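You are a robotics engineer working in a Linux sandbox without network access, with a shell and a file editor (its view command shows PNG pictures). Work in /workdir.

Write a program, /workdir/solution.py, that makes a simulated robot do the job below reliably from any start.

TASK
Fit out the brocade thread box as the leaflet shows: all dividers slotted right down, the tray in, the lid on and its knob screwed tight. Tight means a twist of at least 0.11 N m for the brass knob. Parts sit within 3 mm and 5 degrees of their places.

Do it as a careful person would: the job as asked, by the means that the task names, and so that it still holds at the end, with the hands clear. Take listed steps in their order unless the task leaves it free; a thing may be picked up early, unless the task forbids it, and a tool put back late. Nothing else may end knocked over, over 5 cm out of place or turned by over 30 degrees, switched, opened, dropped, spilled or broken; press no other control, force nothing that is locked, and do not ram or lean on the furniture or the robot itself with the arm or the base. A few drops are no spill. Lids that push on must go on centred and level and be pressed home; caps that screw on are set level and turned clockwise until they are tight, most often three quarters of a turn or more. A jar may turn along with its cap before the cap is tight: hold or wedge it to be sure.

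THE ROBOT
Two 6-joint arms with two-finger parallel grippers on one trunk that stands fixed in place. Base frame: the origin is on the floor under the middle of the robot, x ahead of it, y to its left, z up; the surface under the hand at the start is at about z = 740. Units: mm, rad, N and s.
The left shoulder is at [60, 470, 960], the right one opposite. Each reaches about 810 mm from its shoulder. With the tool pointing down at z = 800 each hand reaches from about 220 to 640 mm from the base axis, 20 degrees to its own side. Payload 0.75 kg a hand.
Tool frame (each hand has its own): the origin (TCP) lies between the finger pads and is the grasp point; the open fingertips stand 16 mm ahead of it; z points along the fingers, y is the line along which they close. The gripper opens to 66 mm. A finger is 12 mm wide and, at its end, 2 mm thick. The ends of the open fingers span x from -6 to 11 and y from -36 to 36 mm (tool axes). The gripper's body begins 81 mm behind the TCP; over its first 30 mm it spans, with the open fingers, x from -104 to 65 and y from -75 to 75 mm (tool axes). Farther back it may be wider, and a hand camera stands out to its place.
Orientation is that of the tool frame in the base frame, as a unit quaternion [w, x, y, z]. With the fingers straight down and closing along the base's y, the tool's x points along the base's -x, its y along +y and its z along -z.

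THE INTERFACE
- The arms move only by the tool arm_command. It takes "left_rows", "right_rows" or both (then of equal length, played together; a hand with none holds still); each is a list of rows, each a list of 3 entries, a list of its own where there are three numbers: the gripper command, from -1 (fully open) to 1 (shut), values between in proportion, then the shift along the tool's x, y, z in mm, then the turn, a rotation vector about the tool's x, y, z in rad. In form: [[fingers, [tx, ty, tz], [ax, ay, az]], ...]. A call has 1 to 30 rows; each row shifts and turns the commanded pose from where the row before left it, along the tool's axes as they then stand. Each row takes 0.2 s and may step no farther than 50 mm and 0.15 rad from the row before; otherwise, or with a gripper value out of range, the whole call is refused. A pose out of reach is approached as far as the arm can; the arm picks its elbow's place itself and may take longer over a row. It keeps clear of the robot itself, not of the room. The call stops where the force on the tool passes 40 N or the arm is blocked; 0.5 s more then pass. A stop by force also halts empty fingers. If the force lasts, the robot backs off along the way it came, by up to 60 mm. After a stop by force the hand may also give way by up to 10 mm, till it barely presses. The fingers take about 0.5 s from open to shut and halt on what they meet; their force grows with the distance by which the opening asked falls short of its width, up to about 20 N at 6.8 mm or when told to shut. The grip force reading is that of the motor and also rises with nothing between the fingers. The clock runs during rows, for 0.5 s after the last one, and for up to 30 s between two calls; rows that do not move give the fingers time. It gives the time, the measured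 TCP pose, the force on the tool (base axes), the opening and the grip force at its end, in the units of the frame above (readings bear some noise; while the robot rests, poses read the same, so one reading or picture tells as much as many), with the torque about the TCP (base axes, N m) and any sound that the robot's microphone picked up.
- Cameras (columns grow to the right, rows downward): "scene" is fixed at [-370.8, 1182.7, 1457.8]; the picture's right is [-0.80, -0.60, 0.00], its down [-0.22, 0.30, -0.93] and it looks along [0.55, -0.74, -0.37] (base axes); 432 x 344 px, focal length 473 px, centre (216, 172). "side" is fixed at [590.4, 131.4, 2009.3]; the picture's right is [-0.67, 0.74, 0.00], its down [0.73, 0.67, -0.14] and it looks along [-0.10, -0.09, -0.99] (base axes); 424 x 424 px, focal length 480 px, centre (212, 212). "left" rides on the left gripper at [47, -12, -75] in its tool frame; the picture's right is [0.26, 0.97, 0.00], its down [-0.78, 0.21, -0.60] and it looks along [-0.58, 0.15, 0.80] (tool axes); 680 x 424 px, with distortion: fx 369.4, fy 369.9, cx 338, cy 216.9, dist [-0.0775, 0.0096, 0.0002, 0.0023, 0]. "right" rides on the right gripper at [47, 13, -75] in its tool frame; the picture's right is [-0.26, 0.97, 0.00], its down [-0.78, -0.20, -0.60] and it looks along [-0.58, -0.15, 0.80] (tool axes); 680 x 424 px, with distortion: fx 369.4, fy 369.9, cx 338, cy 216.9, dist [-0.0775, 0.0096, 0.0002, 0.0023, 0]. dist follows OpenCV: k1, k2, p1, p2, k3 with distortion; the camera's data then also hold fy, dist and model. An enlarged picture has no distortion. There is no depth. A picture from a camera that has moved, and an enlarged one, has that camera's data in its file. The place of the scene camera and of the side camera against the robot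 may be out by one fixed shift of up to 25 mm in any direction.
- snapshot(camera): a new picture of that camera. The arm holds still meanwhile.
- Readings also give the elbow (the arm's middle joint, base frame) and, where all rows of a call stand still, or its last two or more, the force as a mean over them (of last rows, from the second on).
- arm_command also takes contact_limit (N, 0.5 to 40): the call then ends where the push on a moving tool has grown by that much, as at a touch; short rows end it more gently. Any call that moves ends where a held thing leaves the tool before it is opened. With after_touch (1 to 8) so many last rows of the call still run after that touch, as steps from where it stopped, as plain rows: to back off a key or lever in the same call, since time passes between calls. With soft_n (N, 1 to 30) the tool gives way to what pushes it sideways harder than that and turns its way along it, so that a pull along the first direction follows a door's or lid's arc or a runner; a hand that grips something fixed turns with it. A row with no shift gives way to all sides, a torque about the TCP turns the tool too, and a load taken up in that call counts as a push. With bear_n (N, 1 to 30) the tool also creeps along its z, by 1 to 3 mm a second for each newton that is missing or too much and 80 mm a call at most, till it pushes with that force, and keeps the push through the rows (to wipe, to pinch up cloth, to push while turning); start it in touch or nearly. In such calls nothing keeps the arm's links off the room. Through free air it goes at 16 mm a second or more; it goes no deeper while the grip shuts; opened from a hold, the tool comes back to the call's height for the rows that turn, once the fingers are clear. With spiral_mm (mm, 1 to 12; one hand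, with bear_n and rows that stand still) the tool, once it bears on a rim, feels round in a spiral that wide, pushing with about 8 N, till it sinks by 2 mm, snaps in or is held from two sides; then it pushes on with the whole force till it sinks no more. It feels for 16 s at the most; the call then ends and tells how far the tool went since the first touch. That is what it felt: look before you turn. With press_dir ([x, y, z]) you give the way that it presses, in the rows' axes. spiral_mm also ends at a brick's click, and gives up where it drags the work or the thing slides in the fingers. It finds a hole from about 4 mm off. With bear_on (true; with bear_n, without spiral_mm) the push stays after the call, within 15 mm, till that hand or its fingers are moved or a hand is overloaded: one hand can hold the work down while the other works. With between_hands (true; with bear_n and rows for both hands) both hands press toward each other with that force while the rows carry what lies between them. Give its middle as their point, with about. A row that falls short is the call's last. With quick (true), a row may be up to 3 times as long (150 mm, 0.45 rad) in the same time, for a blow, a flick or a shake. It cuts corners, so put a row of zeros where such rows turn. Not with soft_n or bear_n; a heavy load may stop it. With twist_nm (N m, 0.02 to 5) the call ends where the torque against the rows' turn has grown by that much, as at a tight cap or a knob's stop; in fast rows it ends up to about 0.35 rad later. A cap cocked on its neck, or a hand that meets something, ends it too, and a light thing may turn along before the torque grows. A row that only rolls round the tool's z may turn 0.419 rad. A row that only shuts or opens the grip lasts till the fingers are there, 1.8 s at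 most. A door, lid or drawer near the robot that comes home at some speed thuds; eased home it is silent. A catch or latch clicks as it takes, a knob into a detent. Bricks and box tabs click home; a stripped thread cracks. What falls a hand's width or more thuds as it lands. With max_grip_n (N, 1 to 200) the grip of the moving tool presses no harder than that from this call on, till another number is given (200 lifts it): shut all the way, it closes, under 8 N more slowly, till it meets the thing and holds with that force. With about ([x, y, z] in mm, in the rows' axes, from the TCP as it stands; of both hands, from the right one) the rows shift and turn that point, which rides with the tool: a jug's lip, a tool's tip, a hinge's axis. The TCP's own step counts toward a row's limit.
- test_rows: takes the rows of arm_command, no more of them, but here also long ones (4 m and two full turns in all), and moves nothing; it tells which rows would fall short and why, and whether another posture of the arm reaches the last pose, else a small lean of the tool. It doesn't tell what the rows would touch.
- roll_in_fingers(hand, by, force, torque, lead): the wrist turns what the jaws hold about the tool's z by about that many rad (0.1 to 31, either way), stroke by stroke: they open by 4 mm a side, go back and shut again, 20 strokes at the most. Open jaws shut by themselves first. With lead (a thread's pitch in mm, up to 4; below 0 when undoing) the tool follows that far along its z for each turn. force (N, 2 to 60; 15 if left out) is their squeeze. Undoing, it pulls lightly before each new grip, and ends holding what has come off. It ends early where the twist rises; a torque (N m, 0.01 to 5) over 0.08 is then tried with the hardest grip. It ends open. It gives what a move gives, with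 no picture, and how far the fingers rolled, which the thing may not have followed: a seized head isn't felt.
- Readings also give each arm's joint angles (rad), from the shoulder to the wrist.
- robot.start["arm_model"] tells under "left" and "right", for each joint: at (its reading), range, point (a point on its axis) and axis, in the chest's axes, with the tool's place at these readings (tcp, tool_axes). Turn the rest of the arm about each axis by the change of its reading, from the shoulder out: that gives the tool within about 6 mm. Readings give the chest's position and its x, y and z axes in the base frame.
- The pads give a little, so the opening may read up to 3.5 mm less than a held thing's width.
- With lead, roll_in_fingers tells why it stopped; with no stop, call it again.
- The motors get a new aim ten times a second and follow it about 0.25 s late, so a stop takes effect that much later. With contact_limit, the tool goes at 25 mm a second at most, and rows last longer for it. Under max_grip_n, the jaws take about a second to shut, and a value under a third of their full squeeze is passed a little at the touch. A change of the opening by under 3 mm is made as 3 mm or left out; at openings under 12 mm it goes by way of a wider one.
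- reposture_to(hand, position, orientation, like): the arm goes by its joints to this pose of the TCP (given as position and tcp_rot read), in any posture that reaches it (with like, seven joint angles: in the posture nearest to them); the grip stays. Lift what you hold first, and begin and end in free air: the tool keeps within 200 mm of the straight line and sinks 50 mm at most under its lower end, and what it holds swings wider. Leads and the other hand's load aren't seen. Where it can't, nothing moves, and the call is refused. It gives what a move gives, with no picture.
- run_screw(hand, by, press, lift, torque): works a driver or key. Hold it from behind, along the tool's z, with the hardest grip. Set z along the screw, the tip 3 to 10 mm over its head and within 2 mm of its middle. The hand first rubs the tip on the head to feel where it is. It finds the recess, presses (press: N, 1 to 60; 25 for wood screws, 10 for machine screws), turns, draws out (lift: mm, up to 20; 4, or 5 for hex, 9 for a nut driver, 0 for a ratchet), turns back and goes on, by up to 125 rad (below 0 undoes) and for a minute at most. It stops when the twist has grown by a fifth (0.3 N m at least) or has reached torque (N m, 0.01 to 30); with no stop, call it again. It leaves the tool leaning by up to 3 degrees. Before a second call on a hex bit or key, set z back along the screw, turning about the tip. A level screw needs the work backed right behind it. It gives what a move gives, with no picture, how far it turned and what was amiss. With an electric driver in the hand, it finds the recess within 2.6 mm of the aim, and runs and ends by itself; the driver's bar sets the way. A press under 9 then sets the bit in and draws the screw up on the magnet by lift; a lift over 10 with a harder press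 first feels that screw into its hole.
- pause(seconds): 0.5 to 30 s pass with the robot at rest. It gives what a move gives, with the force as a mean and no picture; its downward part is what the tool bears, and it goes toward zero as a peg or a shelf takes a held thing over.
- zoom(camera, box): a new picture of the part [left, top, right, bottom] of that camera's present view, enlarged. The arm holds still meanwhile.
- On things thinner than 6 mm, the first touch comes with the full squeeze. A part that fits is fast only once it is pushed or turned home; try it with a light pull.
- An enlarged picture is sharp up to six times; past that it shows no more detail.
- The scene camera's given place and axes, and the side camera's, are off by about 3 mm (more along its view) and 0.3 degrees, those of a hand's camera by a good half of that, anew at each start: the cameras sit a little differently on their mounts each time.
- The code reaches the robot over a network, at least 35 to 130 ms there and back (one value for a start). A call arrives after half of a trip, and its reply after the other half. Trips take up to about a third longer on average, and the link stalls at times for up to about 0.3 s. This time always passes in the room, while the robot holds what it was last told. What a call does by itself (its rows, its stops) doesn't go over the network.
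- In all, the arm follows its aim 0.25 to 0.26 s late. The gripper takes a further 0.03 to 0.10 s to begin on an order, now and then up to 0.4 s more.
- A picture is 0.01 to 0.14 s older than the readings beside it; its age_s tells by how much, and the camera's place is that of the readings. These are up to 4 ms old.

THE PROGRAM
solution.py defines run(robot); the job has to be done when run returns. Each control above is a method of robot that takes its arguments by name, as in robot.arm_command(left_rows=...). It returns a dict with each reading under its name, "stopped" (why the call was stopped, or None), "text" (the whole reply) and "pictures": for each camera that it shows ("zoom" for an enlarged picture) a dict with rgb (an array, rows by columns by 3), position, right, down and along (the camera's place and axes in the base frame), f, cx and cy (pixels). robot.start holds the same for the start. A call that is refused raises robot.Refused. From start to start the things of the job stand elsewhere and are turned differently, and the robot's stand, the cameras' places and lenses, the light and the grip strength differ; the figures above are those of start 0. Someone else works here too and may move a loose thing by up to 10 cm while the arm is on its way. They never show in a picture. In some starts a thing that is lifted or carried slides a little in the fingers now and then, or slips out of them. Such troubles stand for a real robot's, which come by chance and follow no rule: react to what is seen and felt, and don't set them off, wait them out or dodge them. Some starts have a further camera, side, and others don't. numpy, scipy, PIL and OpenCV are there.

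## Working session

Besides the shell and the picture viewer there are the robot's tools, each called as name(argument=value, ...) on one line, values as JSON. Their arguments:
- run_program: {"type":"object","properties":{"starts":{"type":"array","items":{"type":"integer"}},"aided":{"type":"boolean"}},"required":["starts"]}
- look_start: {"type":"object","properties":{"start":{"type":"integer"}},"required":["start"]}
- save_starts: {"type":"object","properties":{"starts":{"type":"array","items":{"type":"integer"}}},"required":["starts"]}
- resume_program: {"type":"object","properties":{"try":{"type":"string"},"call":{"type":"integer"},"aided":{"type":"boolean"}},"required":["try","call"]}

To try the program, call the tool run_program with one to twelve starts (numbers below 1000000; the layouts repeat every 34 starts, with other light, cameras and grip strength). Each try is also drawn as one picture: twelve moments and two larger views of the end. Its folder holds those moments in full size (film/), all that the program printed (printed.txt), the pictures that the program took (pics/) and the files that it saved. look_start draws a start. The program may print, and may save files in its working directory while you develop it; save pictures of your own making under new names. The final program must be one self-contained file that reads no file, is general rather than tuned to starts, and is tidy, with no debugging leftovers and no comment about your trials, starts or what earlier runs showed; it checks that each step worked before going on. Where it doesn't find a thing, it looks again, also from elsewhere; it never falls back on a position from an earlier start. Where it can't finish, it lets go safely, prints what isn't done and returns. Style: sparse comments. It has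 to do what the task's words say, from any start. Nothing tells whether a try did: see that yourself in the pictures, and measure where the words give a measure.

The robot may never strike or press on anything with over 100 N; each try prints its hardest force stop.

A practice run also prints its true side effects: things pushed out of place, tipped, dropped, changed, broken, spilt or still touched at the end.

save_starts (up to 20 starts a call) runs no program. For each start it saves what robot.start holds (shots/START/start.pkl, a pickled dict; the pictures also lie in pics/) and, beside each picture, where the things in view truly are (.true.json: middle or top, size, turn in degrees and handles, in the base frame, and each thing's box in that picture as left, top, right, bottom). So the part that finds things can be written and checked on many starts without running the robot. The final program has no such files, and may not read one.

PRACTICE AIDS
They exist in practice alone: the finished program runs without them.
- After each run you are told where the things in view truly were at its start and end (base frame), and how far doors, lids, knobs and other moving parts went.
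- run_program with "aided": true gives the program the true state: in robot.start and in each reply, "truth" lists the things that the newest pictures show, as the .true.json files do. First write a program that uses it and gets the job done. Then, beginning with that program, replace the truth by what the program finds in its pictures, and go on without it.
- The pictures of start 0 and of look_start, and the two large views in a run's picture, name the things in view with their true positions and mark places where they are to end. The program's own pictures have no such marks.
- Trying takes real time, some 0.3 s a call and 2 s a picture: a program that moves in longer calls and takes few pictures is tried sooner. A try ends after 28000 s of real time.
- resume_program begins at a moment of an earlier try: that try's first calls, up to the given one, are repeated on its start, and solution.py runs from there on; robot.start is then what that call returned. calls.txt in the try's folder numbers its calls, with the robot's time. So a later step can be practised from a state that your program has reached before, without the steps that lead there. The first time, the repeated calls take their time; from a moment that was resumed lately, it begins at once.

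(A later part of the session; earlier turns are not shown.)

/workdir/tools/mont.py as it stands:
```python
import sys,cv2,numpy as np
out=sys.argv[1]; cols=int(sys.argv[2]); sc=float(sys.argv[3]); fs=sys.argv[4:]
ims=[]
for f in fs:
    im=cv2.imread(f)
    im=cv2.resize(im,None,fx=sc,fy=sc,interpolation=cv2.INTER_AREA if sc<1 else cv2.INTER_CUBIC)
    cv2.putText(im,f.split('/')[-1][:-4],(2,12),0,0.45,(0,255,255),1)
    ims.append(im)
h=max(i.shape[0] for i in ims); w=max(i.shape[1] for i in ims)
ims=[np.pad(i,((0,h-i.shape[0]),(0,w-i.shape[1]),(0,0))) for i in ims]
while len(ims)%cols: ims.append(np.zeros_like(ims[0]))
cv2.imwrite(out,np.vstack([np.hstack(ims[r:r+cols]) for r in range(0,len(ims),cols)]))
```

```bash
cd /workdir && ls && cat lib0.py && cat exp.py
```

```text
exp.py
lib0.py
pics
runs
shots
solution.py
src
start0
tools
import numpy as np, cv2, pickle, time
from scipy.spatial.transform import Rotation as Rot
np.set_printoptions(precision=2,suppress=True,linewidth=200)
def quatR(q): return Rot.from_quat([q[1],q[2],q[3],q[0]]).as_matrix()
def rv(v): return cv2.Rodrigues(np.asarray(v,float))[0]
def logR(R): return Rot.from_matrix(R).as_rotvec()
DOWN=np.diag([-1.,1,-1])
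def toolR(yaw=0,lean=0,roll=0):
    return rv([0,0,np.radians(yaw)])@DOWN@rv([0,-np.radians(lean),0])@rv([np.radians(roll),0,0])
def mkT(p,R):
    T=np.eye(4); T[:3,:3]=R; T[:3,3]=p; return T
USED=[0,1,3,4,5,6]
class Kin:
    def __init__(s,start,h):
        m=start['arm_model'][h]; C=np.array(start['chest axes']).T; c=np.array(start['chest position'])
        s.at=np.array(m['at'])[USED]; s.rng=np.array(m['range'])[USED]
        s.pt=np.array(m['point'])[USED]@C.T+c; ax=np.array(m['axis'])[USED]@C.T; s.ax=ax/np.linalg.norm(ax,axis=1)[:,None]
        U,_,V=np.linalg.svd(C@np.array(m['tool_axes']).T)
        s.T0=mkT(C@np.array(m['tcp'])+c,U@V)
    def fk(s,q,jac=False):
        T=np.eye(4); P=[];A=[]
        for i in range(6):
            P.append(T[:3,:3]@s.pt[i]+T[:3,3]); A.append(T[:3,:3]@s.ax[i])
            R=rv(s.ax[i]*(q[i]-s.at[i])); T=T@mkT(s.pt[i]-R@s.pt[i],R)
        T=T@s.T0
        if not jac: return T
        A=np.array(A); return T,np.vstack([np.cross(A,T[:3,3]-np.array(P)).T,A.T])
    def ik(s,T,q):
        q=np.array(q,float)
        for _ in range(60):
            F,J=s.fk(q,True); e=np.r_[T[:3,3]-F[:3,3],200*logR(T[:3,:3]@F[:3,:3].T)]; J[3:]*=200
            if np.abs(e).max()<1e-3: break
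            d=np.linalg.solve(J.T@J+4*np.eye(6),J.T@e); q+=d*min(1,0.3/np.abs(d).max())
        return q,np.abs(e).max()
class Rig:
    def __init__(s,robot):
        s.robot=robot; s.r=robot.start; s.g={'left':-1.,'right':-1.}; s.log=[]
        s.truth=robot.start.get('truth')
        s.kin={h:Kin(robot.start,h) for h in s.g}
        s.aim={h:s.kin[h].T0.copy() for h in s.g}
    def T(s,h): return mkT(s.r[h+'_position'],quatR(s.r[h+'_tcp_rot']))
    def qr(s,h): return np.array(s.r[h+'_joint angles'])[USED]
    def q(s,h): return s.kin[h].ik(s.T(h),s.qr(h))[0]
    def qa(s,h): return s.kin[h].ik(s.aim[h],s.qr(h))[0]
    def rec(s,h,tag):
        s.log.append(dict(tag=tag,h=h,t=s.r['t'],aim=s.aim[h].copy(),T=s.T(h),q=s.q(h),qr=s.qr(h),qa=s.qa(h),F=s.r[h+'_force'],M=s.r[h+'_ft_torque']))
        d=s.log[-1]
        pass
    def cmd(s,h,rows,**k):
        r=s.robot.arm_command(**{h+'_rows':[[float(a),[float(x) for x in b],[float(x) for x in c]] for a,b,c in rows]},**k)
        s.r=r; s.g[h]=rows[-1][0]
        for a,b,c in rows: s.aim[h]=s.aim[h]@mkT(b,rv(c))
        if r['stopped']: print('STOP',r['stopped'])
        return r
    def rows(s,h,T,step=40,astep=0.12,T0=None):
        if T0 is None: T0=s.aim[h]
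        p0,R0,p,R=T0[:3,3],T0[:3,:3],T[:3,3],T[:3,:3]
        w=logR(R0.T@R); n=int(max(1,np.ceil(np.linalg.norm(p-p0)/step),np.ceil(np.linalg.norm(w)/astep)))
        return [[s.g[h],(R0@rv(w*i/n)).T@(p-p0)/n,w/n] for i in range(n)]
    def move(s,h,p,R=None,step=40,astep=0.12,tag='move',**k):
        T=p if R is None else mkT(p,R)
        rows=s.rows(h,T,step,astep)
        for i in range(0,len(rows),30): r=s.cmd(h,rows[i:i+30],**k)
        s.rec(h,tag)
        return r
    def pause(s,h,t,tag='pause'):
        s.r=s.robot.pause(seconds=t); s.rec(h,tag)
    def grip(s,h,v,**k): return s.cmd(h,[[v,[0,0,0],[0,0,0]]],**k)
    def pic(s,cam,name,box=None):
        r=s.robot.snapshot(camera=cam) if box is None else s.robot.zoom(camera=cam,box=[float(b) for b in box])
        p=list(r['pictures'].values())[0]
        cv2.imwrite(name+'.png',p['rgb'][:,:,::-1])
        if 'truth' in r: s.truth=r['truth']
        pickle.dump(dict(pic=p,cam=cam,read={k:v for k,v in s.r.items() if k not in('pictures','truth')},truth=r.get('truth')),open(name+'.pkl','wb'))
        return p
    def thing(s,n): return [t for t in s.truth if t['name']==n]
def run(robot):
    g=Rig(robot); h='left'; K=g.kin[h]; rng=np.random.default_rng(0)
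    g.move('right',[300,-300,1000],toolR(0))
    def corr(T,gain):
        M=g.T(h); A=g.aim[h].copy()
        A[:3,3]+=gain*(T[:3,3]-M[:3,3]); A[:3,:3]=rv(gain*logR(T[:3,:3]@M[:3,:3].T))@A[:3,:3]; return A
    for trial in range(8):
        T=mkT([440+rng.uniform(-20,20),60+rng.uniform(-20,20),880],toolR(-90 if trial%2 else 0,rng.uniform(5,20)))
        U=T.copy(); U[2,3]+=60
        g.move(h,U); g.move(h,T,step=15); g.log[-1].update(goal=T.copy(),tag='first')
        for k in range(6):
            A=corr(T,1 if trial<4 else .6)
            rows=g.rows(h,A)
            if trial in (2,3,6,7): rows+=[[-1,[0,0,0],[0,0,0]]]*3
            g.cmd(h,rows); g.rec(h,'corr'); g.log[-1].update(goal=T.copy())
        for k in range(4):
            A=g.aim[h].copy(); A[2,3]-=5; T[2,3]-=5
            g.move(h,A); g.log[-1].update(goal=T.copy(),tag='down')
    pickle.dump(g.log,open('log.pkl','wb'))
    # is the board loose?
    g.move(h,[400,90,950],toolR(0)); g.grip(h,1); g.move(h,[330,180,850],toolR(0)); g.move(h,[330,180,780],toolR(0))
    r=g.move(h,[330,180,740],toolR(0),contact_limit=8); print(g.T(h)[:3,3],r['left_force'],r['stopped'])
    r=g.cmd(h,[[1,[0,0,0],[0,0,0]]]*3+[[1,[0,3,0],[0,0,0]]]*6,bear_n=15); print(g.T(h)[:3,3],r['left_force'],r['stopped'])
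    g.cmd(h,[[1,[0,0,-30],[0,0,0]]]*2); g.pic('scene','x'); print(g.thing('cartonnage board'))
```

```bash
cd /workdir && cat src/a_geom.py src/b_shapes.py src/c_vision.py && cat tools/dev.py
```

```text
"""Fits out the brocade thread box: dividers, tray, lid and knob, in the leaflet's order."""
import cv2
import numpy as np
from scipy.ndimage import gaussian_filter1d
from scipy.spatial.transform import Rotation

UP = np.array([0., 0., 1.])
HANDS = ('left', 'right')


# ---------------------------------------------------------------- geometry

def unit(v):
    v = np.asarray(v, float)
    return v / np.maximum(np.linalg.norm(v, axis=-1, keepdims=True), 1e-9)


def rot(v):
    return cv2.Rodrigues(np.asarray(v, float))[0]


def rotvec(R):
    return Rotation.from_matrix(R).as_rotvec()


def pose(p=(0, 0, 0), R=None):
    T = np.eye(4)
    T[:3, 3] = p
    if R is not None:
        T[:3, :3] = R
    return T


def turned(p, yaw):
    return pose(p, rot([0, 0, yaw]))


def inv(T):
    return pose(-T[:3, :3].T @ T[:3, 3], T[:3, :3].T)


def apply(T, P):
    return np.asarray(P, float) @ T[:3, :3].T + T[:3, 3]


def yaw_of(T):
    return np.arctan2(T[1, 0], T[0, 0])


def tilt_of(T):
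    return np.degrees(np.arccos(np.clip(T[2, 2], -1, 1)))


def nudge(T, d):
    """T shifted by d[:3] and turned by d[3:], both in its own axes."""
    return T @ pose(d[:3], rot(d[3:]))


def offset(A, B):
    """The d for which nudge(A, d) is B."""
    D = inv(A) @ B
    return np.r_[D[:3, 3], rotvec(D[:3, :3])]


def raised(T, dz):
    return pose((0, 0, dz)) @ T


def spread(mm, deg):
    """Covariance of a pose from its standard deviations."""
    return np.diag(np.r_[np.ones(3) * mm, np.radians(np.ones(3) * deg)] ** 2)


# ---------------------------------------------------------------- the parts

BOX = np.array([200., 140., 78.])
WALL, FLOOR, LEDGE, LINER = 5., 4., 44., 5.
TRAY = np.array([188., 128., 26.])
TRAY_WALL, TRAY_FLOOR, SPINE_TOP = 3., 3., 24.
CARD, SLOT, MOUTH, CORNER = 3., 4., 2.5, 4.
LONG_AT, CROSS_AT, LOW_AT = (-21.5, 21.5), (-47.5, 0., 47.5), (-46., 0., 46.)
BRIGHT = unit([1, 1, 1])
HUES = {'long': unit([1, -.7, -.3]), 'cross': unit([-1, .6, .4]), 'low': unit([.7, .3, -1]), 'tray': unit([-1, 0, 1])}


class Shape:
    """Edges of a part as points, each with the two faces that meet there, and the blocks that hide them."""

    def __init__(self, hue=None):
        self.hue, self.rows, self.blocks = hue, [], []

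    def edge(self, a, b, n1, n2, convex=True, key=None, step=4., weight=1.):
        a, b, n1, n2 = (np.array(v, float) for v in (a, b, n1, n2))
        t = unit(b - a)
        into = unit(np.cross(n1, t))
        into *= np.sign(into @ n2) * (-1 if convex else 1)
        n = max(1, int(round(np.linalg.norm(b - a) / step)))
        key = np.zeros(3) if key is None else key
        for s in (np.arange(n) + .5) / n:
            self.rows.append(np.r_[a + s * (b - a), t, n1, n2, into, key, weight])

    def ring(self, hx, hy, z, n1, outward, **more):
        for sx, sy in ((1, 0), (-1, 0), (0, 1), (0, -1)):
            c, d = np.array([sx * hx, sy * hy, z]), np.array([abs(sy) * hx, abs(sx) * hy, 0])
            self.edge(c - d, c + d, n1, (sx * outward, sy * outward, 0), **more)

    def posts(self, hx, hy, z0, z1, convex=True, **more):
        s = 1 if convex else -1
        for sx in (-1, 1):
            for sy in (-1, 1):
                self.edge((sx * hx, sy * hy, z0), (sx * hx, sy * hy, z1), (s * sx, 0, 0), (0, s * sy, 0), convex, **more)

    def block(self, lo, hi):
        self.blocks.append(np.sort([lo, hi], axis=0))

    def shell(self, size, wall, floor):
        hx, hy, h = size[0] / 2, size[1] / 2, size[2]
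        self.block((-hx, -hy, 0), (hx, hy, floor))
        for s in (-1, 1):
            self.block((s * hx, -hy, 0), (s * (hx - wall), hy, h))
            self.block((-hx, s * hy, 0), (hx, s * (hy - wall), h))

    def card(self, length, z0, z1, slots, depth, corner):
        """An upright card along x; slots are cut from above if depth > 0, else from below."""
        h = length / 2

        def side(z, d):
            line = [(-h + corner, z)]
            for x in slots if d else ():
                m = np.sign(d) * MOUTH
                line += [(x - SLOT / 2 - MOUTH, z), (x - SLOT / 2, z - m), (x - SLOT / 2, z - d),
                         (x + SLOT / 2, z - d), (x + SLOT / 2, z - m), (x + SLOT / 2 + MOUTH, z)]
            return line + [(h - corner, z)]
        loop = (side(z0, min(depth, 0)) + [(h, z0 + corner), (h, z1 - corner)]
                + side(z1, max(depth, 0))[::-1] + [(-h, z1 - corner), (-h, z0 + corner)])
        for (xa, za), (xb, zb) in zip(loop, loop[1:] + loop[:1]):
            if np.hypot(xb - xa, zb - za) < 4.5:
                continue
            n = unit([zb - za, 0, xa - xb])
            for s in (-1, 1):
                y = s * CARD / 2
                self.edge((xa, y, za), (xb, y, zb), n, (0, s, 0), key=BRIGHT if n[2] > .9 else None,
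                          step=4. if abs(n[2]) > .9 else 2.5)
        self.block((-h, -CARD / 2, z0), (h, CARD / 2, z1))

    def done(self):
        r = np.array(self.rows)
        self.points, self.tangents, self.n1, self.n2, self.into, self.keys = (r[:, i:i + 3] for i in range(0, 18, 3))
        self.weights = r[:, 18]
        self.blocks = np.array(self.blocks, float)
        return self


def box_shape():
    s = Shape()
    hx, hy, h = BOX[0] / 2, BOX[1] / 2, BOX[2]
    ix, iy = hx - WALL, hy - WALL
    s.ring(hx, hy, h, UP, 1, key=BRIGHT, step=5.)
    s.ring(ix, iy, h, UP, -1, key=BRIGHT, step=5.)
    s.ring(hx, hy, 0, -UP, 1, step=10., weight=.5)
    s.posts(hx, hy, 0, h, step=8.)
    s.shell(BOX, WALL, FLOOR)
    for e in (-1, 1):
        x = e * (ix - LINER)
        cuts = (-iy - SLOT / 2,) + LONG_AT + (iy + SLOT / 2,)
        for a, b in zip(cuts, cuts[1:]):
            s.edge((x, a + 5, LEDGE), (x, b - 5, LEDGE), UP, (-e, 0, 0), key=BRIGHT, step=6.)
            s.edge((e * ix, a + 5, LEDGE), (e * ix, b - 5, LEDGE), UP, (-e, 0, 0), False, key=BRIGHT, step=6.)
            s.block((x, a + SLOT / 2, 0), (e * ix, b - SLOT / 2, LEDGE))
        for y in LONG_AT:
            for d in (-1, 1):
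                s.edge((x, y + d * SLOT / 2, FLOOR + 6), (x, y + d * SLOT / 2, LEDGE - 4), (-e, 0, 0), (0, -d, 0), step=5.)
    return s.done()


def tray_shape():
    s = Shape(HUES['tray'])
    hx, hy, h = TRAY[0] / 2, TRAY[1] / 2, TRAY[2]
    s.ring(hx, hy, h, UP, 1, key=BRIGHT, step=5.)
    s.ring(hx - TRAY_WALL, hy - TRAY_WALL, h, UP, -1, key=BRIGHT, step=5.)
    s.ring(hx - TRAY_WALL, hy - TRAY_WALL, TRAY_FLOOR, UP, -1, convex=False, key=BRIGHT, step=8., weight=.7)
    s.ring(hx, hy, 0, -UP, 1, step=8., weight=.7)
    s.posts(hx, hy, 0, h)
    s.shell(TRAY, TRAY_WALL, TRAY_FLOOR)
    s.card(TRAY[0] - 2 * TRAY_WALL, TRAY_FLOOR, SPINE_TOP, LOW_AT, 11., 0.)
    return s.done()


def divider_shape(kind):
    s = Shape(HUES[kind])
    length, height, slots, depth = DIVIDERS[kind]
    s.card(length, 0., height, slots, depth, CORNER)
    return s.done()


DIVIDERS = {'long': (189., 40., CROSS_AT, 20.), 'cross': (129., 40., LONG_AT, -20.), 'low': (121., 22., (0.,), -11.)}
SHAPES = {'box': box_shape(), 'tray': tray_shape(), **{k: divider_shape(k) for k in DIVIDERS}}


# ---------------------------------------------------------------- vision

class View:
    """A picture with its camera's pose T; hidden marks the pixels that the hand's own fingers cover."""

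    def __init__(self, pic):
        self.rgb = np.asarray(pic['rgb'], np.float32)
        self.h, self.w = self.rgb.shape[:2]
        self.f = np.array([pic['f'], pic.get('fy', pic['f'])], float)
        self.c = np.array([pic['cx'], pic['cy']], float) - .5
        self.dist = np.array(pic.get('dist', np.zeros(5)), float)
        u, _, v = np.linalg.svd(np.array([pic['right'], pic['down'], pic['along']], float).T)
        self.T = pose(pic['position'], u @ v)
        self.hidden = np.zeros((self.h, self.w), np.uint8)
        self.smooth = cv2.GaussianBlur(self.rgb, (0, 0), .7)
        self.maps = {}

    def pixels(self, C):
        """Pixels of points given in the camera's frame."""
        n = np.clip(C[..., :2] / np.maximum(C[..., 2:], 1.), -1.8, 1.8)
        if self.dist.any():
            k1, k2, p1, p2, k3 = self.dist
            x, y = n[..., 0], n[..., 1]
            r = x * x + y * y
            n = np.stack([x * k + 2 * p1 * x * y + p2 * (r + 2 * x * x), y * k + p1 * (r + 2 * y * y) + 2 * p2 * x * y], -1)
        return n * self.f + self.c

    def project(self, P):
        return self.pixels(apply(inv(self.T), P))

    def on_plane(self, uv, z):
        K = np.array([[self.f[0], 0, self.c[0]], [0, self.f[1], self.c[1]], [0, 0, 1]])
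        n = cv2.undistortPoints(np.asarray(uv, float).reshape(-1, 1, 2), K, self.dist)[:, 0]
        d = np.c_[n, np.ones(len(n))] @ self.T[:3, :3].T
        return self.T[:3, 3] + d * ((z - self.T[2, 3]) / np.minimum(d[:, 2:], -1e-3))

    def clear(self, uv, margin=3):
        x, y = np.round(uv[..., 0]).astype(int), np.round(uv[..., 1]).astype(int)
        ok = (x >= margin) & (x < self.w - margin) & (y >= margin) & (y < self.h - margin)
        return ok & (self.hidden[np.clip(y, 0, self.h - 1), np.clip(x, 0, self.w - 1)] == 0)


def blocked(eye, P, blocks, slack=.4):
    """Which of the points P lie behind one of the blocks, seen from eye."""
    d = eye - P
    d = np.where(np.abs(d) < 1e-9, 1e-9, d)[:, None]
    a, b = (blocks[:, 0] + slack - P[:, None]) / d, (blocks[:, 1] - slack - P[:, None]) / d
    near, far = np.minimum(a, b).max(2), np.maximum(a, b).min(2)
    return ((near < far) & (far > 0) & (near < 1)).any(1)


class Edges:
    """The edge points of a shape at pose T that a view should show; others are (blocks, pose) that may hide them."""

    def __init__(self, view, shape, T, others=()):
        eye = apply(inv(T), view.T[:3, 3])
        M = inv(view.T) @ T
        look = unit(eye - shape.points)
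        c1, c2 = (shape.n1 * look).sum(1), (shape.n2 * look).sum(1)
        C = apply(M, shape.points)
        ok = (np.maximum(c1, c2) > .02) & (C[:, 2] > 20) & view.clear(view.pixels(C))
        ok &= np.abs((shape.tangents * look).sum(1)) < .97
        ok &= ~blocked(eye, shape.points, shape.blocks)
        for blocks, U in others:
            ok &= ~blocked(apply(inv(U), view.T[:3, 3]), apply(inv(U) @ T, shape.points), blocks)
        P, c1, c2 = shape.points[ok], c1[ok], c2[ok]
        self.view, self.points, self.weights = view, P, shape.weights[ok]

        def px(Q):
            return view.pixels(apply(M, Q))
        self.uv = px(P)
        self.along = unit(px(P + .1 * shape.tangents[ok]) - self.uv)
        normal = self.along[:, ::-1] * [1, -1]
        # Normals point toward the first face if it shows, else toward the part.
        toward = np.where((c1 > 0)[:, None], shape.into[ok], -shape.n1[ok])
        self.normal = normal * np.where((normal * (px(P + .1 * toward) - self.uv)).sum(1) < 0, -1, 1)[:, None]
        crease = (c1 > 0) & (c2 > 0)
        self.keys = np.where(crease[:, None], shape.keys[ok], 0. if shape.hue is None else shape.hue)
        self.weights = self.weights * np.where(crease & ~shape.keys[ok].any(1), .5, 1.)
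        moves = [np.broadcast_to(e, P.shape) for e in np.eye(3)] + [np.cross(e, P) for e in np.eye(3)]
        self.J = np.stack([((px(P + 1e-3 * m) - self.uv) * self.normal).sum(1) * 1e3 for m in moves], 1)

    def profiles(self, reach):
        """Edge strength along each normal, -reach to reach pixels: on a scale up to 1, and as plain slope."""
        steps = np.arange(-reach - 1, reach + 2)
        at = (self.uv[:, None] + steps[:, None] * self.normal[:, None]).astype(np.float32)
        line = 0
        for k in (-3, -1.5, 0, 1.5, 3):
            m = at + (k * self.along[:, None]).astype(np.float32)
            line = line + cv2.remap(self.view.smooth, m[..., 0], m[..., 1], cv2.INTER_LINEAR, borderMode=cv2.BORDER_REPLICATE) / 5
        slope = line[:, 2:] - line[:, :-2]
        g = slope / (line[:, 1:-1] + 25)
        size = np.linalg.norm(g, axis=2)
        lean = (g * self.keys[:, None]).sum(2)
        size = np.where(self.keys.any(1)[:, None], np.clip(4 * lean, 0, size), size)
        size *= self.view.clear(at[:, 1:-1], 1)
        return size ** 2 / (size ** 2 + .12 ** 2), np.linalg.norm(slope, axis=2) * (size > .06)


class Fit:
    def __init__(self, T, cov, score=0., count=0):
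        self.T, self.cov, self.score, self.count = T, cov, score, count

    def good(self, score=.5, count=40):
        return self.score >= score and self.count >= count


def peaks(slope):
    """Local maxima of the profiles, with their fractional offsets."""
    a, b, c = slope[:, :-2], slope[:, 1:-1], slope[:, 2:]
    top = (b > a) & (b >= c) & (b > 0)
    return np.pad(top, ((0, 0), (1, 1))), np.pad(np.clip(.5 * (a - c) / np.minimum(a - 2 * b + c, -1e-6), -.5, .5), ((0, 0), (1, 1)))


def vote(sets, centre, cov, rng):
    """The pose step, drawn from about centre, that puts most edge points on edges."""
    J = np.vstack([e.J for e in sets])
    w = np.concatenate([e.weights for e in sets])
    reach = int(np.clip(np.percentile(np.abs(J @ centre) + 3 * np.sqrt(((J @ cov) * J).sum(1)), 90), 5, 70))
    got = [e.profiles(reach) for e in sets]
    marks = np.pad(np.vstack([s * peaks(p)[0] for s, p in got]), ((0, 0), (12, 12)))
    rows, info = np.arange(len(J)), np.linalg.inv(cov)
    mean, now = centre, cov
    for _ in range(9):
        blur = float(np.clip(.35 * np.median(np.sqrt(((J @ now) * J).sum(1))), .9, 5))
        field = marks.copy()
        for k in range(1, int(2.5 * blur) + 1):
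            near = np.exp(-.5 * (k / blur) ** 2) * marks
            field[:, k:] = np.maximum(field[:, k:], near[:, :-k])
            field[:, :-k] = np.maximum(field[:, :-k], near[:, k:])
        D = mean + rng.standard_normal((700, 6)) @ np.linalg.cholesky(now).T
        at = np.clip(np.rint(D @ J.T).astype(int) + reach + 12, 0, field.shape[1] - 1)
        score = field[rows, at] @ w / w.sum() - .002 * (((D - centre) @ info) * (D - centre)).sum(1)
        best = D[np.argsort(-score)[:35]]
        mean, now = best.mean(0), 1.3 * np.cov(best.T) + .05 * now
    return mean


def fit(views, shape, T0, cov, others=(), tries=2):
    """Fits a shape's pose to the views, given that it lies at T0 with that covariance."""
    rng = np.random.default_rng(0)
    best, info = Fit(T0, cov), np.linalg.inv(cov)

    def edges(T):
        sets = [Edges(v, shape, T, others) for v in views]
        return [e for e in sets if len(e.uv)]
    for _ in range(tries):
        T = T0
        for scale in (1., .15):
            sets = edges(T)
            if sum(len(e.uv) for e in sets) < 12:
                return best
            T = nudge(T, vote(sets, np.zeros(6), cov * scale, rng))
        result = None
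        for gate in (3., 2., 1.5, 1.2, 1.2):
            sets = edges(T)
            if not sets:
                break
            J = np.vstack([e.J for e in sets])
            w = np.concatenate([e.weights for e in sets])
            strength, slope = (np.vstack(x) for x in zip(*[e.profiles(5) for e in sets]))
            top, frac = peaks(slope)
            where = np.arange(-5, 6) + frac
            scale = np.concatenate([np.full(len(e.uv), np.clip(e.view.f[0] / 900, 1, 1.6)) for e in sets])[:, None]
            merit = top * strength * np.exp(-.5 * (where / (gate * scale)) ** 2)
            rows, k = np.arange(len(J)), merit.argmax(1)
            miss, merit = where[rows, k], merit[rows, k]
            W = w * merit / 1.5 ** 2
            H = (J.T * W) @ J + info
            T = nudge(T, np.linalg.solve(H, J.T @ (W * miss) + info @ offset(T, T0)))
            result = Fit(T, np.linalg.inv(H), float(w @ merit / w.sum()), int((merit > .3).sum()))
        if result and result.score > best.score:
            best = result
        if best.score > .75:
            break
    return best


def edge_maps(view, slack):
    """Edge strength in eight directions, widened by slack pixels."""
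    if slack not in view.maps:
        log = np.log(view.smooth + 25)
        gx, gy = cv2.Sobel(log, -1, 1, 0) / 4, cv2.Sobel(log, -1, 0, 1) / 4
        full = np.sqrt((gx * gx + gy * gy).sum(2)) + 1e-6
        maps = []
        for a in np.arange(8) * np.pi / 8:
            g = np.linalg.norm(gx * np.float32(np.cos(a)) + gy * np.float32(np.sin(a)), axis=2)
            m = (g * g / (g * g + .15 ** 2) * (g > .95 * full) * (view.hidden == 0)).astype(np.float32)
            m = cv2.dilate(cv2.blur(m, (3, 3)), np.ones((slack, slack), np.uint8))
            m = cv2.GaussianBlur(m, (0, 0), slack / 3)
            maps.append(m - .7 * cv2.blur(m, (8 * slack, 8 * slack)))
        view.maps[slack] = np.array(maps)
    return view.maps[slack]


def sweep(view, shape, T, shifts, slack=5):
    """How well the shape's edges meet the picture's, for T moved by each of the shifts."""
    e = Edges(view, shape, T)
    if len(e.uv) < 12:
        return np.full(len(shifts), -1.)
    keep = slice(None, None, max(1, len(e.uv) // 100))
    uv = view.project(apply(T, e.points[keep])[None] + np.asarray(shifts)[:, None])
    way = np.rint(np.arctan2(e.normal[keep, 1], e.normal[keep, 0]) * 8 / np.pi).astype(int) % 8
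    x, y = np.clip(np.rint(uv[..., 0]).astype(int), 0, view.w - 1), np.clip(np.rint(uv[..., 1]).astype(int), 0, view.h - 1)
    return (edge_maps(view, slack)[way, y, x] * view.clear(uv)) @ e.weights[keep] / e.weights[keep].sum()

import sys,glob,pickle,os,time,json
sys.path.append("/workdir")
for f in sorted(glob.glob('/workdir/src/[a-f]_*.py')): exec(compile(open(f).read(),f,'exec'))
np.set_printoptions(precision=2,suppress=True,linewidth=200)
def draw(view,items,sc=1):
    im=cv2.resize(view.rgb[:,:,::-1].astype(np.uint8),None,fx=sc,fy=sc,interpolation=cv2.INTER_CUBIC)
    for it in items:
        e=Edges(view,it[0],it[1],it[3] if len(it)>3 else ())
        for p in e.uv: cv2.circle(im,tuple(np.rint(((p+.5)*sc-.5)*16).astype(int)),14,it[2],-1,cv2.LINE_AA,4)
    return im
def sheet(ims,cols,out='/tmp/m.png',sc=1):
    ims=[cv2.resize(i,None,fx=sc,fy=sc,interpolation=cv2.INTER_AREA) if sc!=1 else i for i in ims]
    h=max(i.shape[0] for i in ims); w=max(i.shape[1] for i in ims)
    ims=[np.pad(i,((0,h-i.shape[0]),(0,w-i.shape[1]),(0,0))) for i in ims]
    while len(ims)%cols: ims.append(np.zeros_like(ims[0]))
    cv2.imwrite(out,np.vstack([np.hstack(ims[r:r+cols]) for r in range(0,len(ims),cols)]))
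def grid(r,step):
    a=np.arange(-r,r+.1,step); return np.array([(x,y,0) for x in a for y in a])
def camcov(view,T,mm,deg):
    # covariance of T (own axes) from a camera that is off by mm and deg
    M=inv(T)@view.T; p=M[:3,3]; A=np.eye(6); A[:3,3:]=np.cross(p,np.eye(3)).T
    return A@spread(mm,deg)@A.T
def residuals(view,shape,T,others=(),gate=2.5):
    e=Edges(view,shape,T,others); strength,slope=e.profiles(7); top,frac=peaks(slope); where=np.arange(-7,8)+frac
    merit=top*strength*np.exp(-.5*(where/gate)**2); k=merit.argmax(1); r=np.arange(len(k))
    return e,where[r,k],merit[r,k]
def geomfit(items,make,params,iters=4):
    # items: [view,T,others]; make(dict)->shape with same point count
    names=list(params); n=len(names)
    for it in range(iters):
        S=make(params); dP=[]
        for k in names:
            q=dict(params); q[k]+=1e-3; dP.append((make(q).points-S.points)*1e3)
        H=np.eye(n)*.05; b=np.zeros(n); keep=[]; rs=[]
        for v,T,o in items:
            e,m,w=residuals(v,S,T,o,2.5 if it<2 else 1.3)
            idx=[np.abs(S.points-p).sum(1).argmin() for p in e.points]
            G=np.stack([(e.J[:,:3]*d[idx]).sum(1) for d in dP],1); w=w*e.weights
            A=(e.J.T*w)@e.J+np.linalg.inv(spread(5,2)); C=(e.J.T*w)@G; Ai=np.linalg.inv(A); g=e.J.T@(w*m)
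            H+=(G.T*w)@G-C.T@Ai@C; b+=G.T@(w*m)-C.T@Ai@g; keep.append((Ai,C,g)); rs.append(np.sqrt((w*m*m).sum()/w.sum()))
        x=np.linalg.solve(H,b)
        for i,(Ai,C,g) in enumerate(keep): items[i][1]=nudge(items[i][1],Ai@(g-C@x))
        for k,d in zip(names,x): params[k]+=d
        print({k:round(v,2) for k,v in params.items()},'rms',np.mean(rs).round(2))
    print('sd',np.sqrt(np.diag(np.linalg.inv(H))))
```

View /workdir/start0/pics/000_side.png

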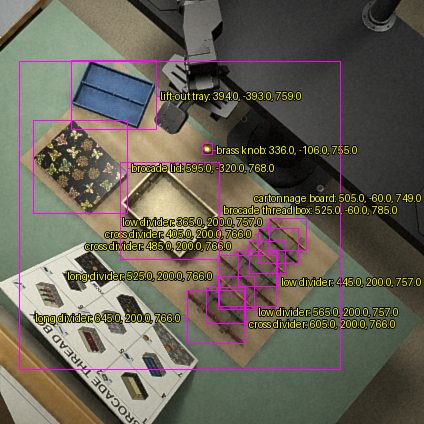

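```bash
cd /workdir && ls runs runs/006_start28 runs/004_start28 && python3 tools/mont.py /tmp/m.png 3 0.8 runs/006_start28/{low,lowz,cross,crossz,long,longz,long2,long2z,groove}.png; cat shots/0/pics/*side*.true.json | head -c 3000
```

```text
runs:
003_start1
004_start28
005_start28
006_start28
007_start1
007_start4
007_start9
008_start28

runs/004_start28:
a1.pkl
a1.png
a2.pkl
a2.png
a3.pkl
a3.png
a3z.pkl
a3z.png
a4.pkl
a4.png
a5.pkl
a5.png
a6.pkl
a6.png
a7.pkl
a7.png
a8.pkl
a8.png
b1.pkl
b1.png
b2.pkl
b2.png
b3.pkl
b3.png
calls.txt
film
film.png
pics
printed.txt
solution.py

runs/006_start28:
calls.txt
cross.pkl
cross.png
crossz.pkl
crossz.png
film
film.png
groove.pkl
groove.png
groove2.pkl
groove2.png
groove2z.pkl
groove2z.png
groovefull.pkl
groovefull.png
groovez.pkl
groovez.png
knob.pkl
knob.png
knobz.pkl
knobz.png
lid.pkl
lid.png
lidz.pkl
lidz.png
long.pkl
long.png
long2.pkl
long2.png
long2z.pkl
long2z.png
longz.pkl
longz.png
longzz.pkl
longzz.png
low.pkl
low.png
lowz.pkl
lowz.png
pics
printed.txt
sknob.pkl
sknob.png
slid.pkl
slid.png
solution.py
sstud.pkl
sstud.png
stud.pkl
stud.png
studz.pkl
studz.png
tray.pkl
tray.png
trayz.pkl
trayz.png
{"time_s": 0.0, "things": [{"name": "low divider", "centre": [365.0, 200.0, 757.0], "size": [121.0, 3.0, 22.0], "yaw": -90.0, "tilt": 0, "foot_top_z": [746.0, 768.0], "box": [269, 218, 306, 250]}, {"name": "cross divider", "centre": [405.0, 200.0, 766.0], "size": [129.0, 3.0, 40.0], "yaw": -90.0, "tilt": 0, "foot_top_z": [746.0, 786.0], "box": [258, 228, 298, 263]}, {"name": "low divider", "centre": [445.0, 200.0, 757.0], "size": [121.0, 3.0, 22.0], "yaw": -90.0, "tilt": 0, "foot_top_z": [746.0, 768.0], "box": [249, 241, 285, 273]}, {"name": "cross divider", "centre": [485.0, 200.0, 766.0], "size": [129.0, 3.0, 40.0], "yaw":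 -90.0, "tilt": 0, "foot_top_z": [746.0, 786.0], "box": [238, 251, 277, 286]}, {"name": "long divider", "centre": [525.0, 200.0, 766.0], "size": [189.0, 3.0, 40.0], "yaw": -90.0, "tilt": 0, "foot_top_z": [746.0, 786.0], "box": [219, 255, 276, 306]}, {"name": "low divider", "centre": [565.0, 200.0, 757.0], "size": [121.0, 3.0, 22.0], "yaw": -90.0, "tilt": 0, "foot_top_z": [746.0, 768.0], "box": [218, 276, 254, 309]}, {"name": "cross divider", "centre": [605.0, 200.0, 766.0], "size": [129.0, 3.0, 40.0], "yaw": -90.0, "tilt": 0, "foot_top_z": [746.0, 786.0], "box": [206, 287, 245, 323]}, {"name": "long divider", "centre": [645.0, 200.0, 766.0], "size": [189.0, 3.0, 40.0], "yaw": -90.0, "tilt": 0, "foot_top_z": [746.0, 786.0], "box": [187, 290, 244, 343]}, {"name": "lift-out tray", "centre": [394.0, -393.0, 759.0], "size": [188.0, 128.0, 26.0], "yaw": -68.0, "tilt": 0, "foot_top_z": [746.0, 772.0], "box": [71, 60, 156, 129]}, {"name": "brocade lid", "centre": [595.0, -320.0, 768.0], "size": [206.0, 146.0, 20.0], "yaw": -92.0, "tilt": 0, "foot_top_z": [758.0, 778.0], "box": [33, 120, 127, 213]}, {"name": "brass knob", "centre": [336.0, -106.0, 755.0], "size": [26.0, 26.0, 18.0], "yaw": -170.0, "tilt": 0, "foot_top_z": [746.0, 764.0], "box": [202, 143, 212, 154]}, {"name": "brocade thread box", "centre": [525.0, -60.0, 785.0], "size": [200.0, 140.0, 78.0], "yaw": -90.0, "tilt": 0, "foot_top_z": [746.0, 824.0], "box": [120, 162, 219, 259]}, {"name": "cartonnage board", "centre": [505.0, -60.0, 749.0], "size": [800.0, 380.0, 18.0], "yaw": -90.0, "tilt": 0, "foot_top_z": [740.0, 758.0], "box": [19, 61, 340, 369]}]}
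```

View /tmp/m.png

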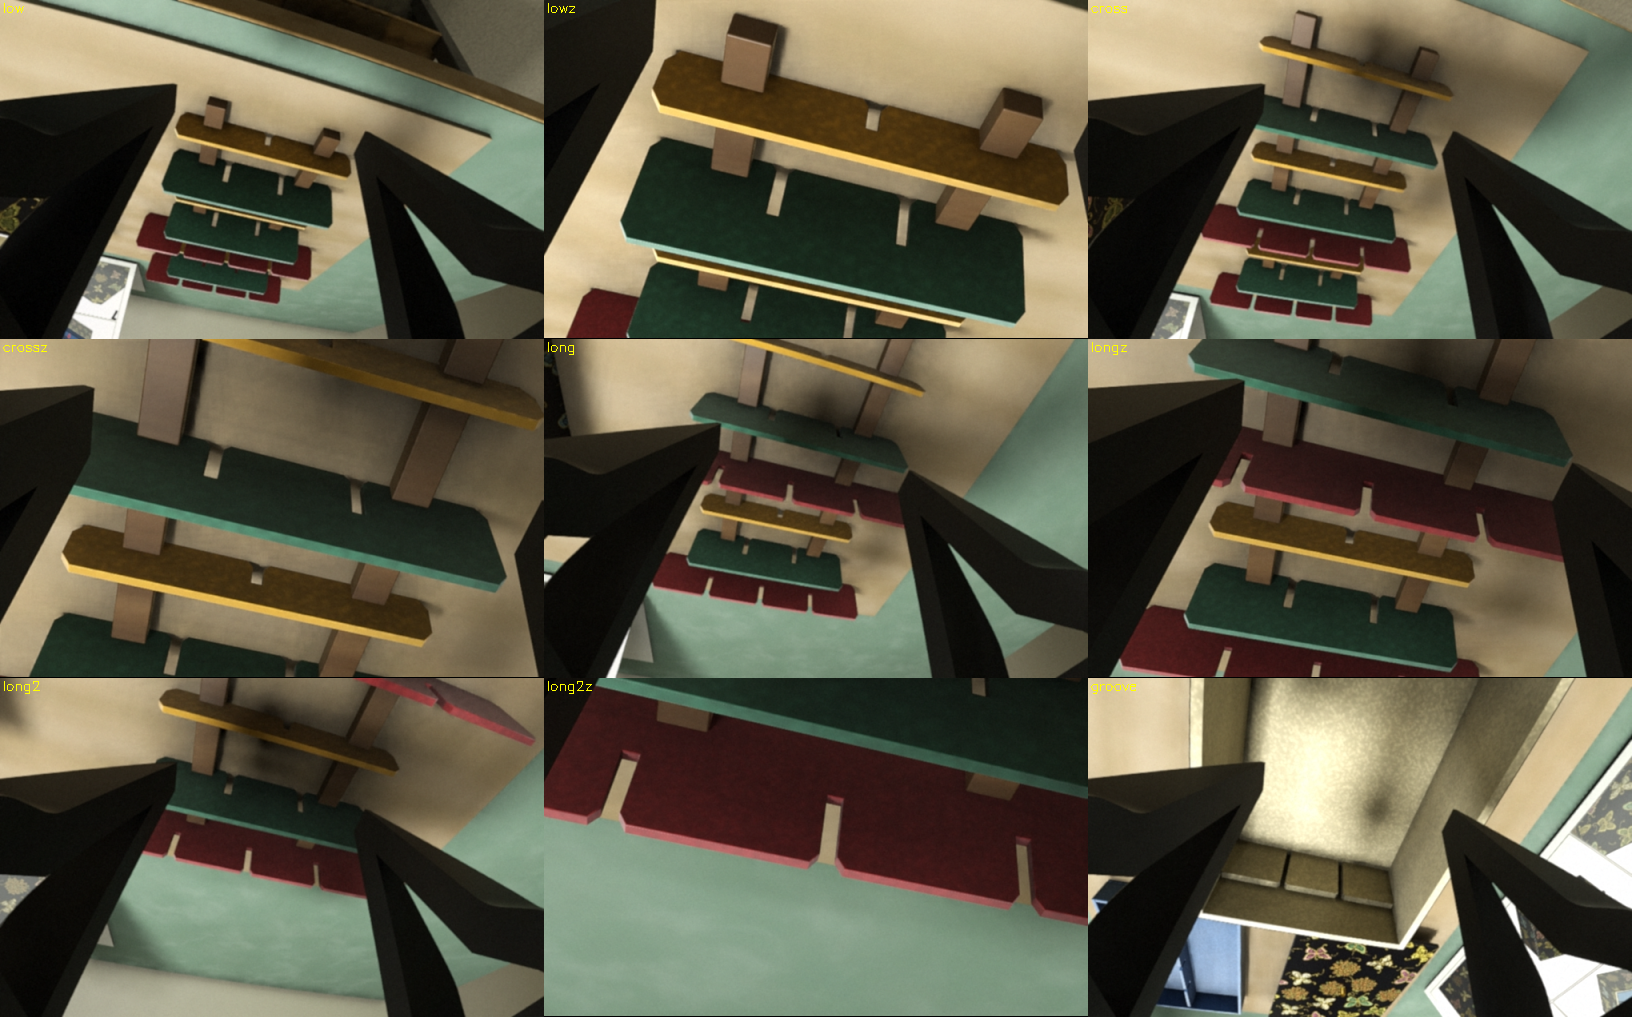

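```bash
cd /workdir && python3 tools/mont.py /tmp/m2.png 3 0.8 runs/006_start28/{tray,trayz,lid,lidz,stud,studz,knob,knobz,sstud}.png
```

```text
(no output)
```

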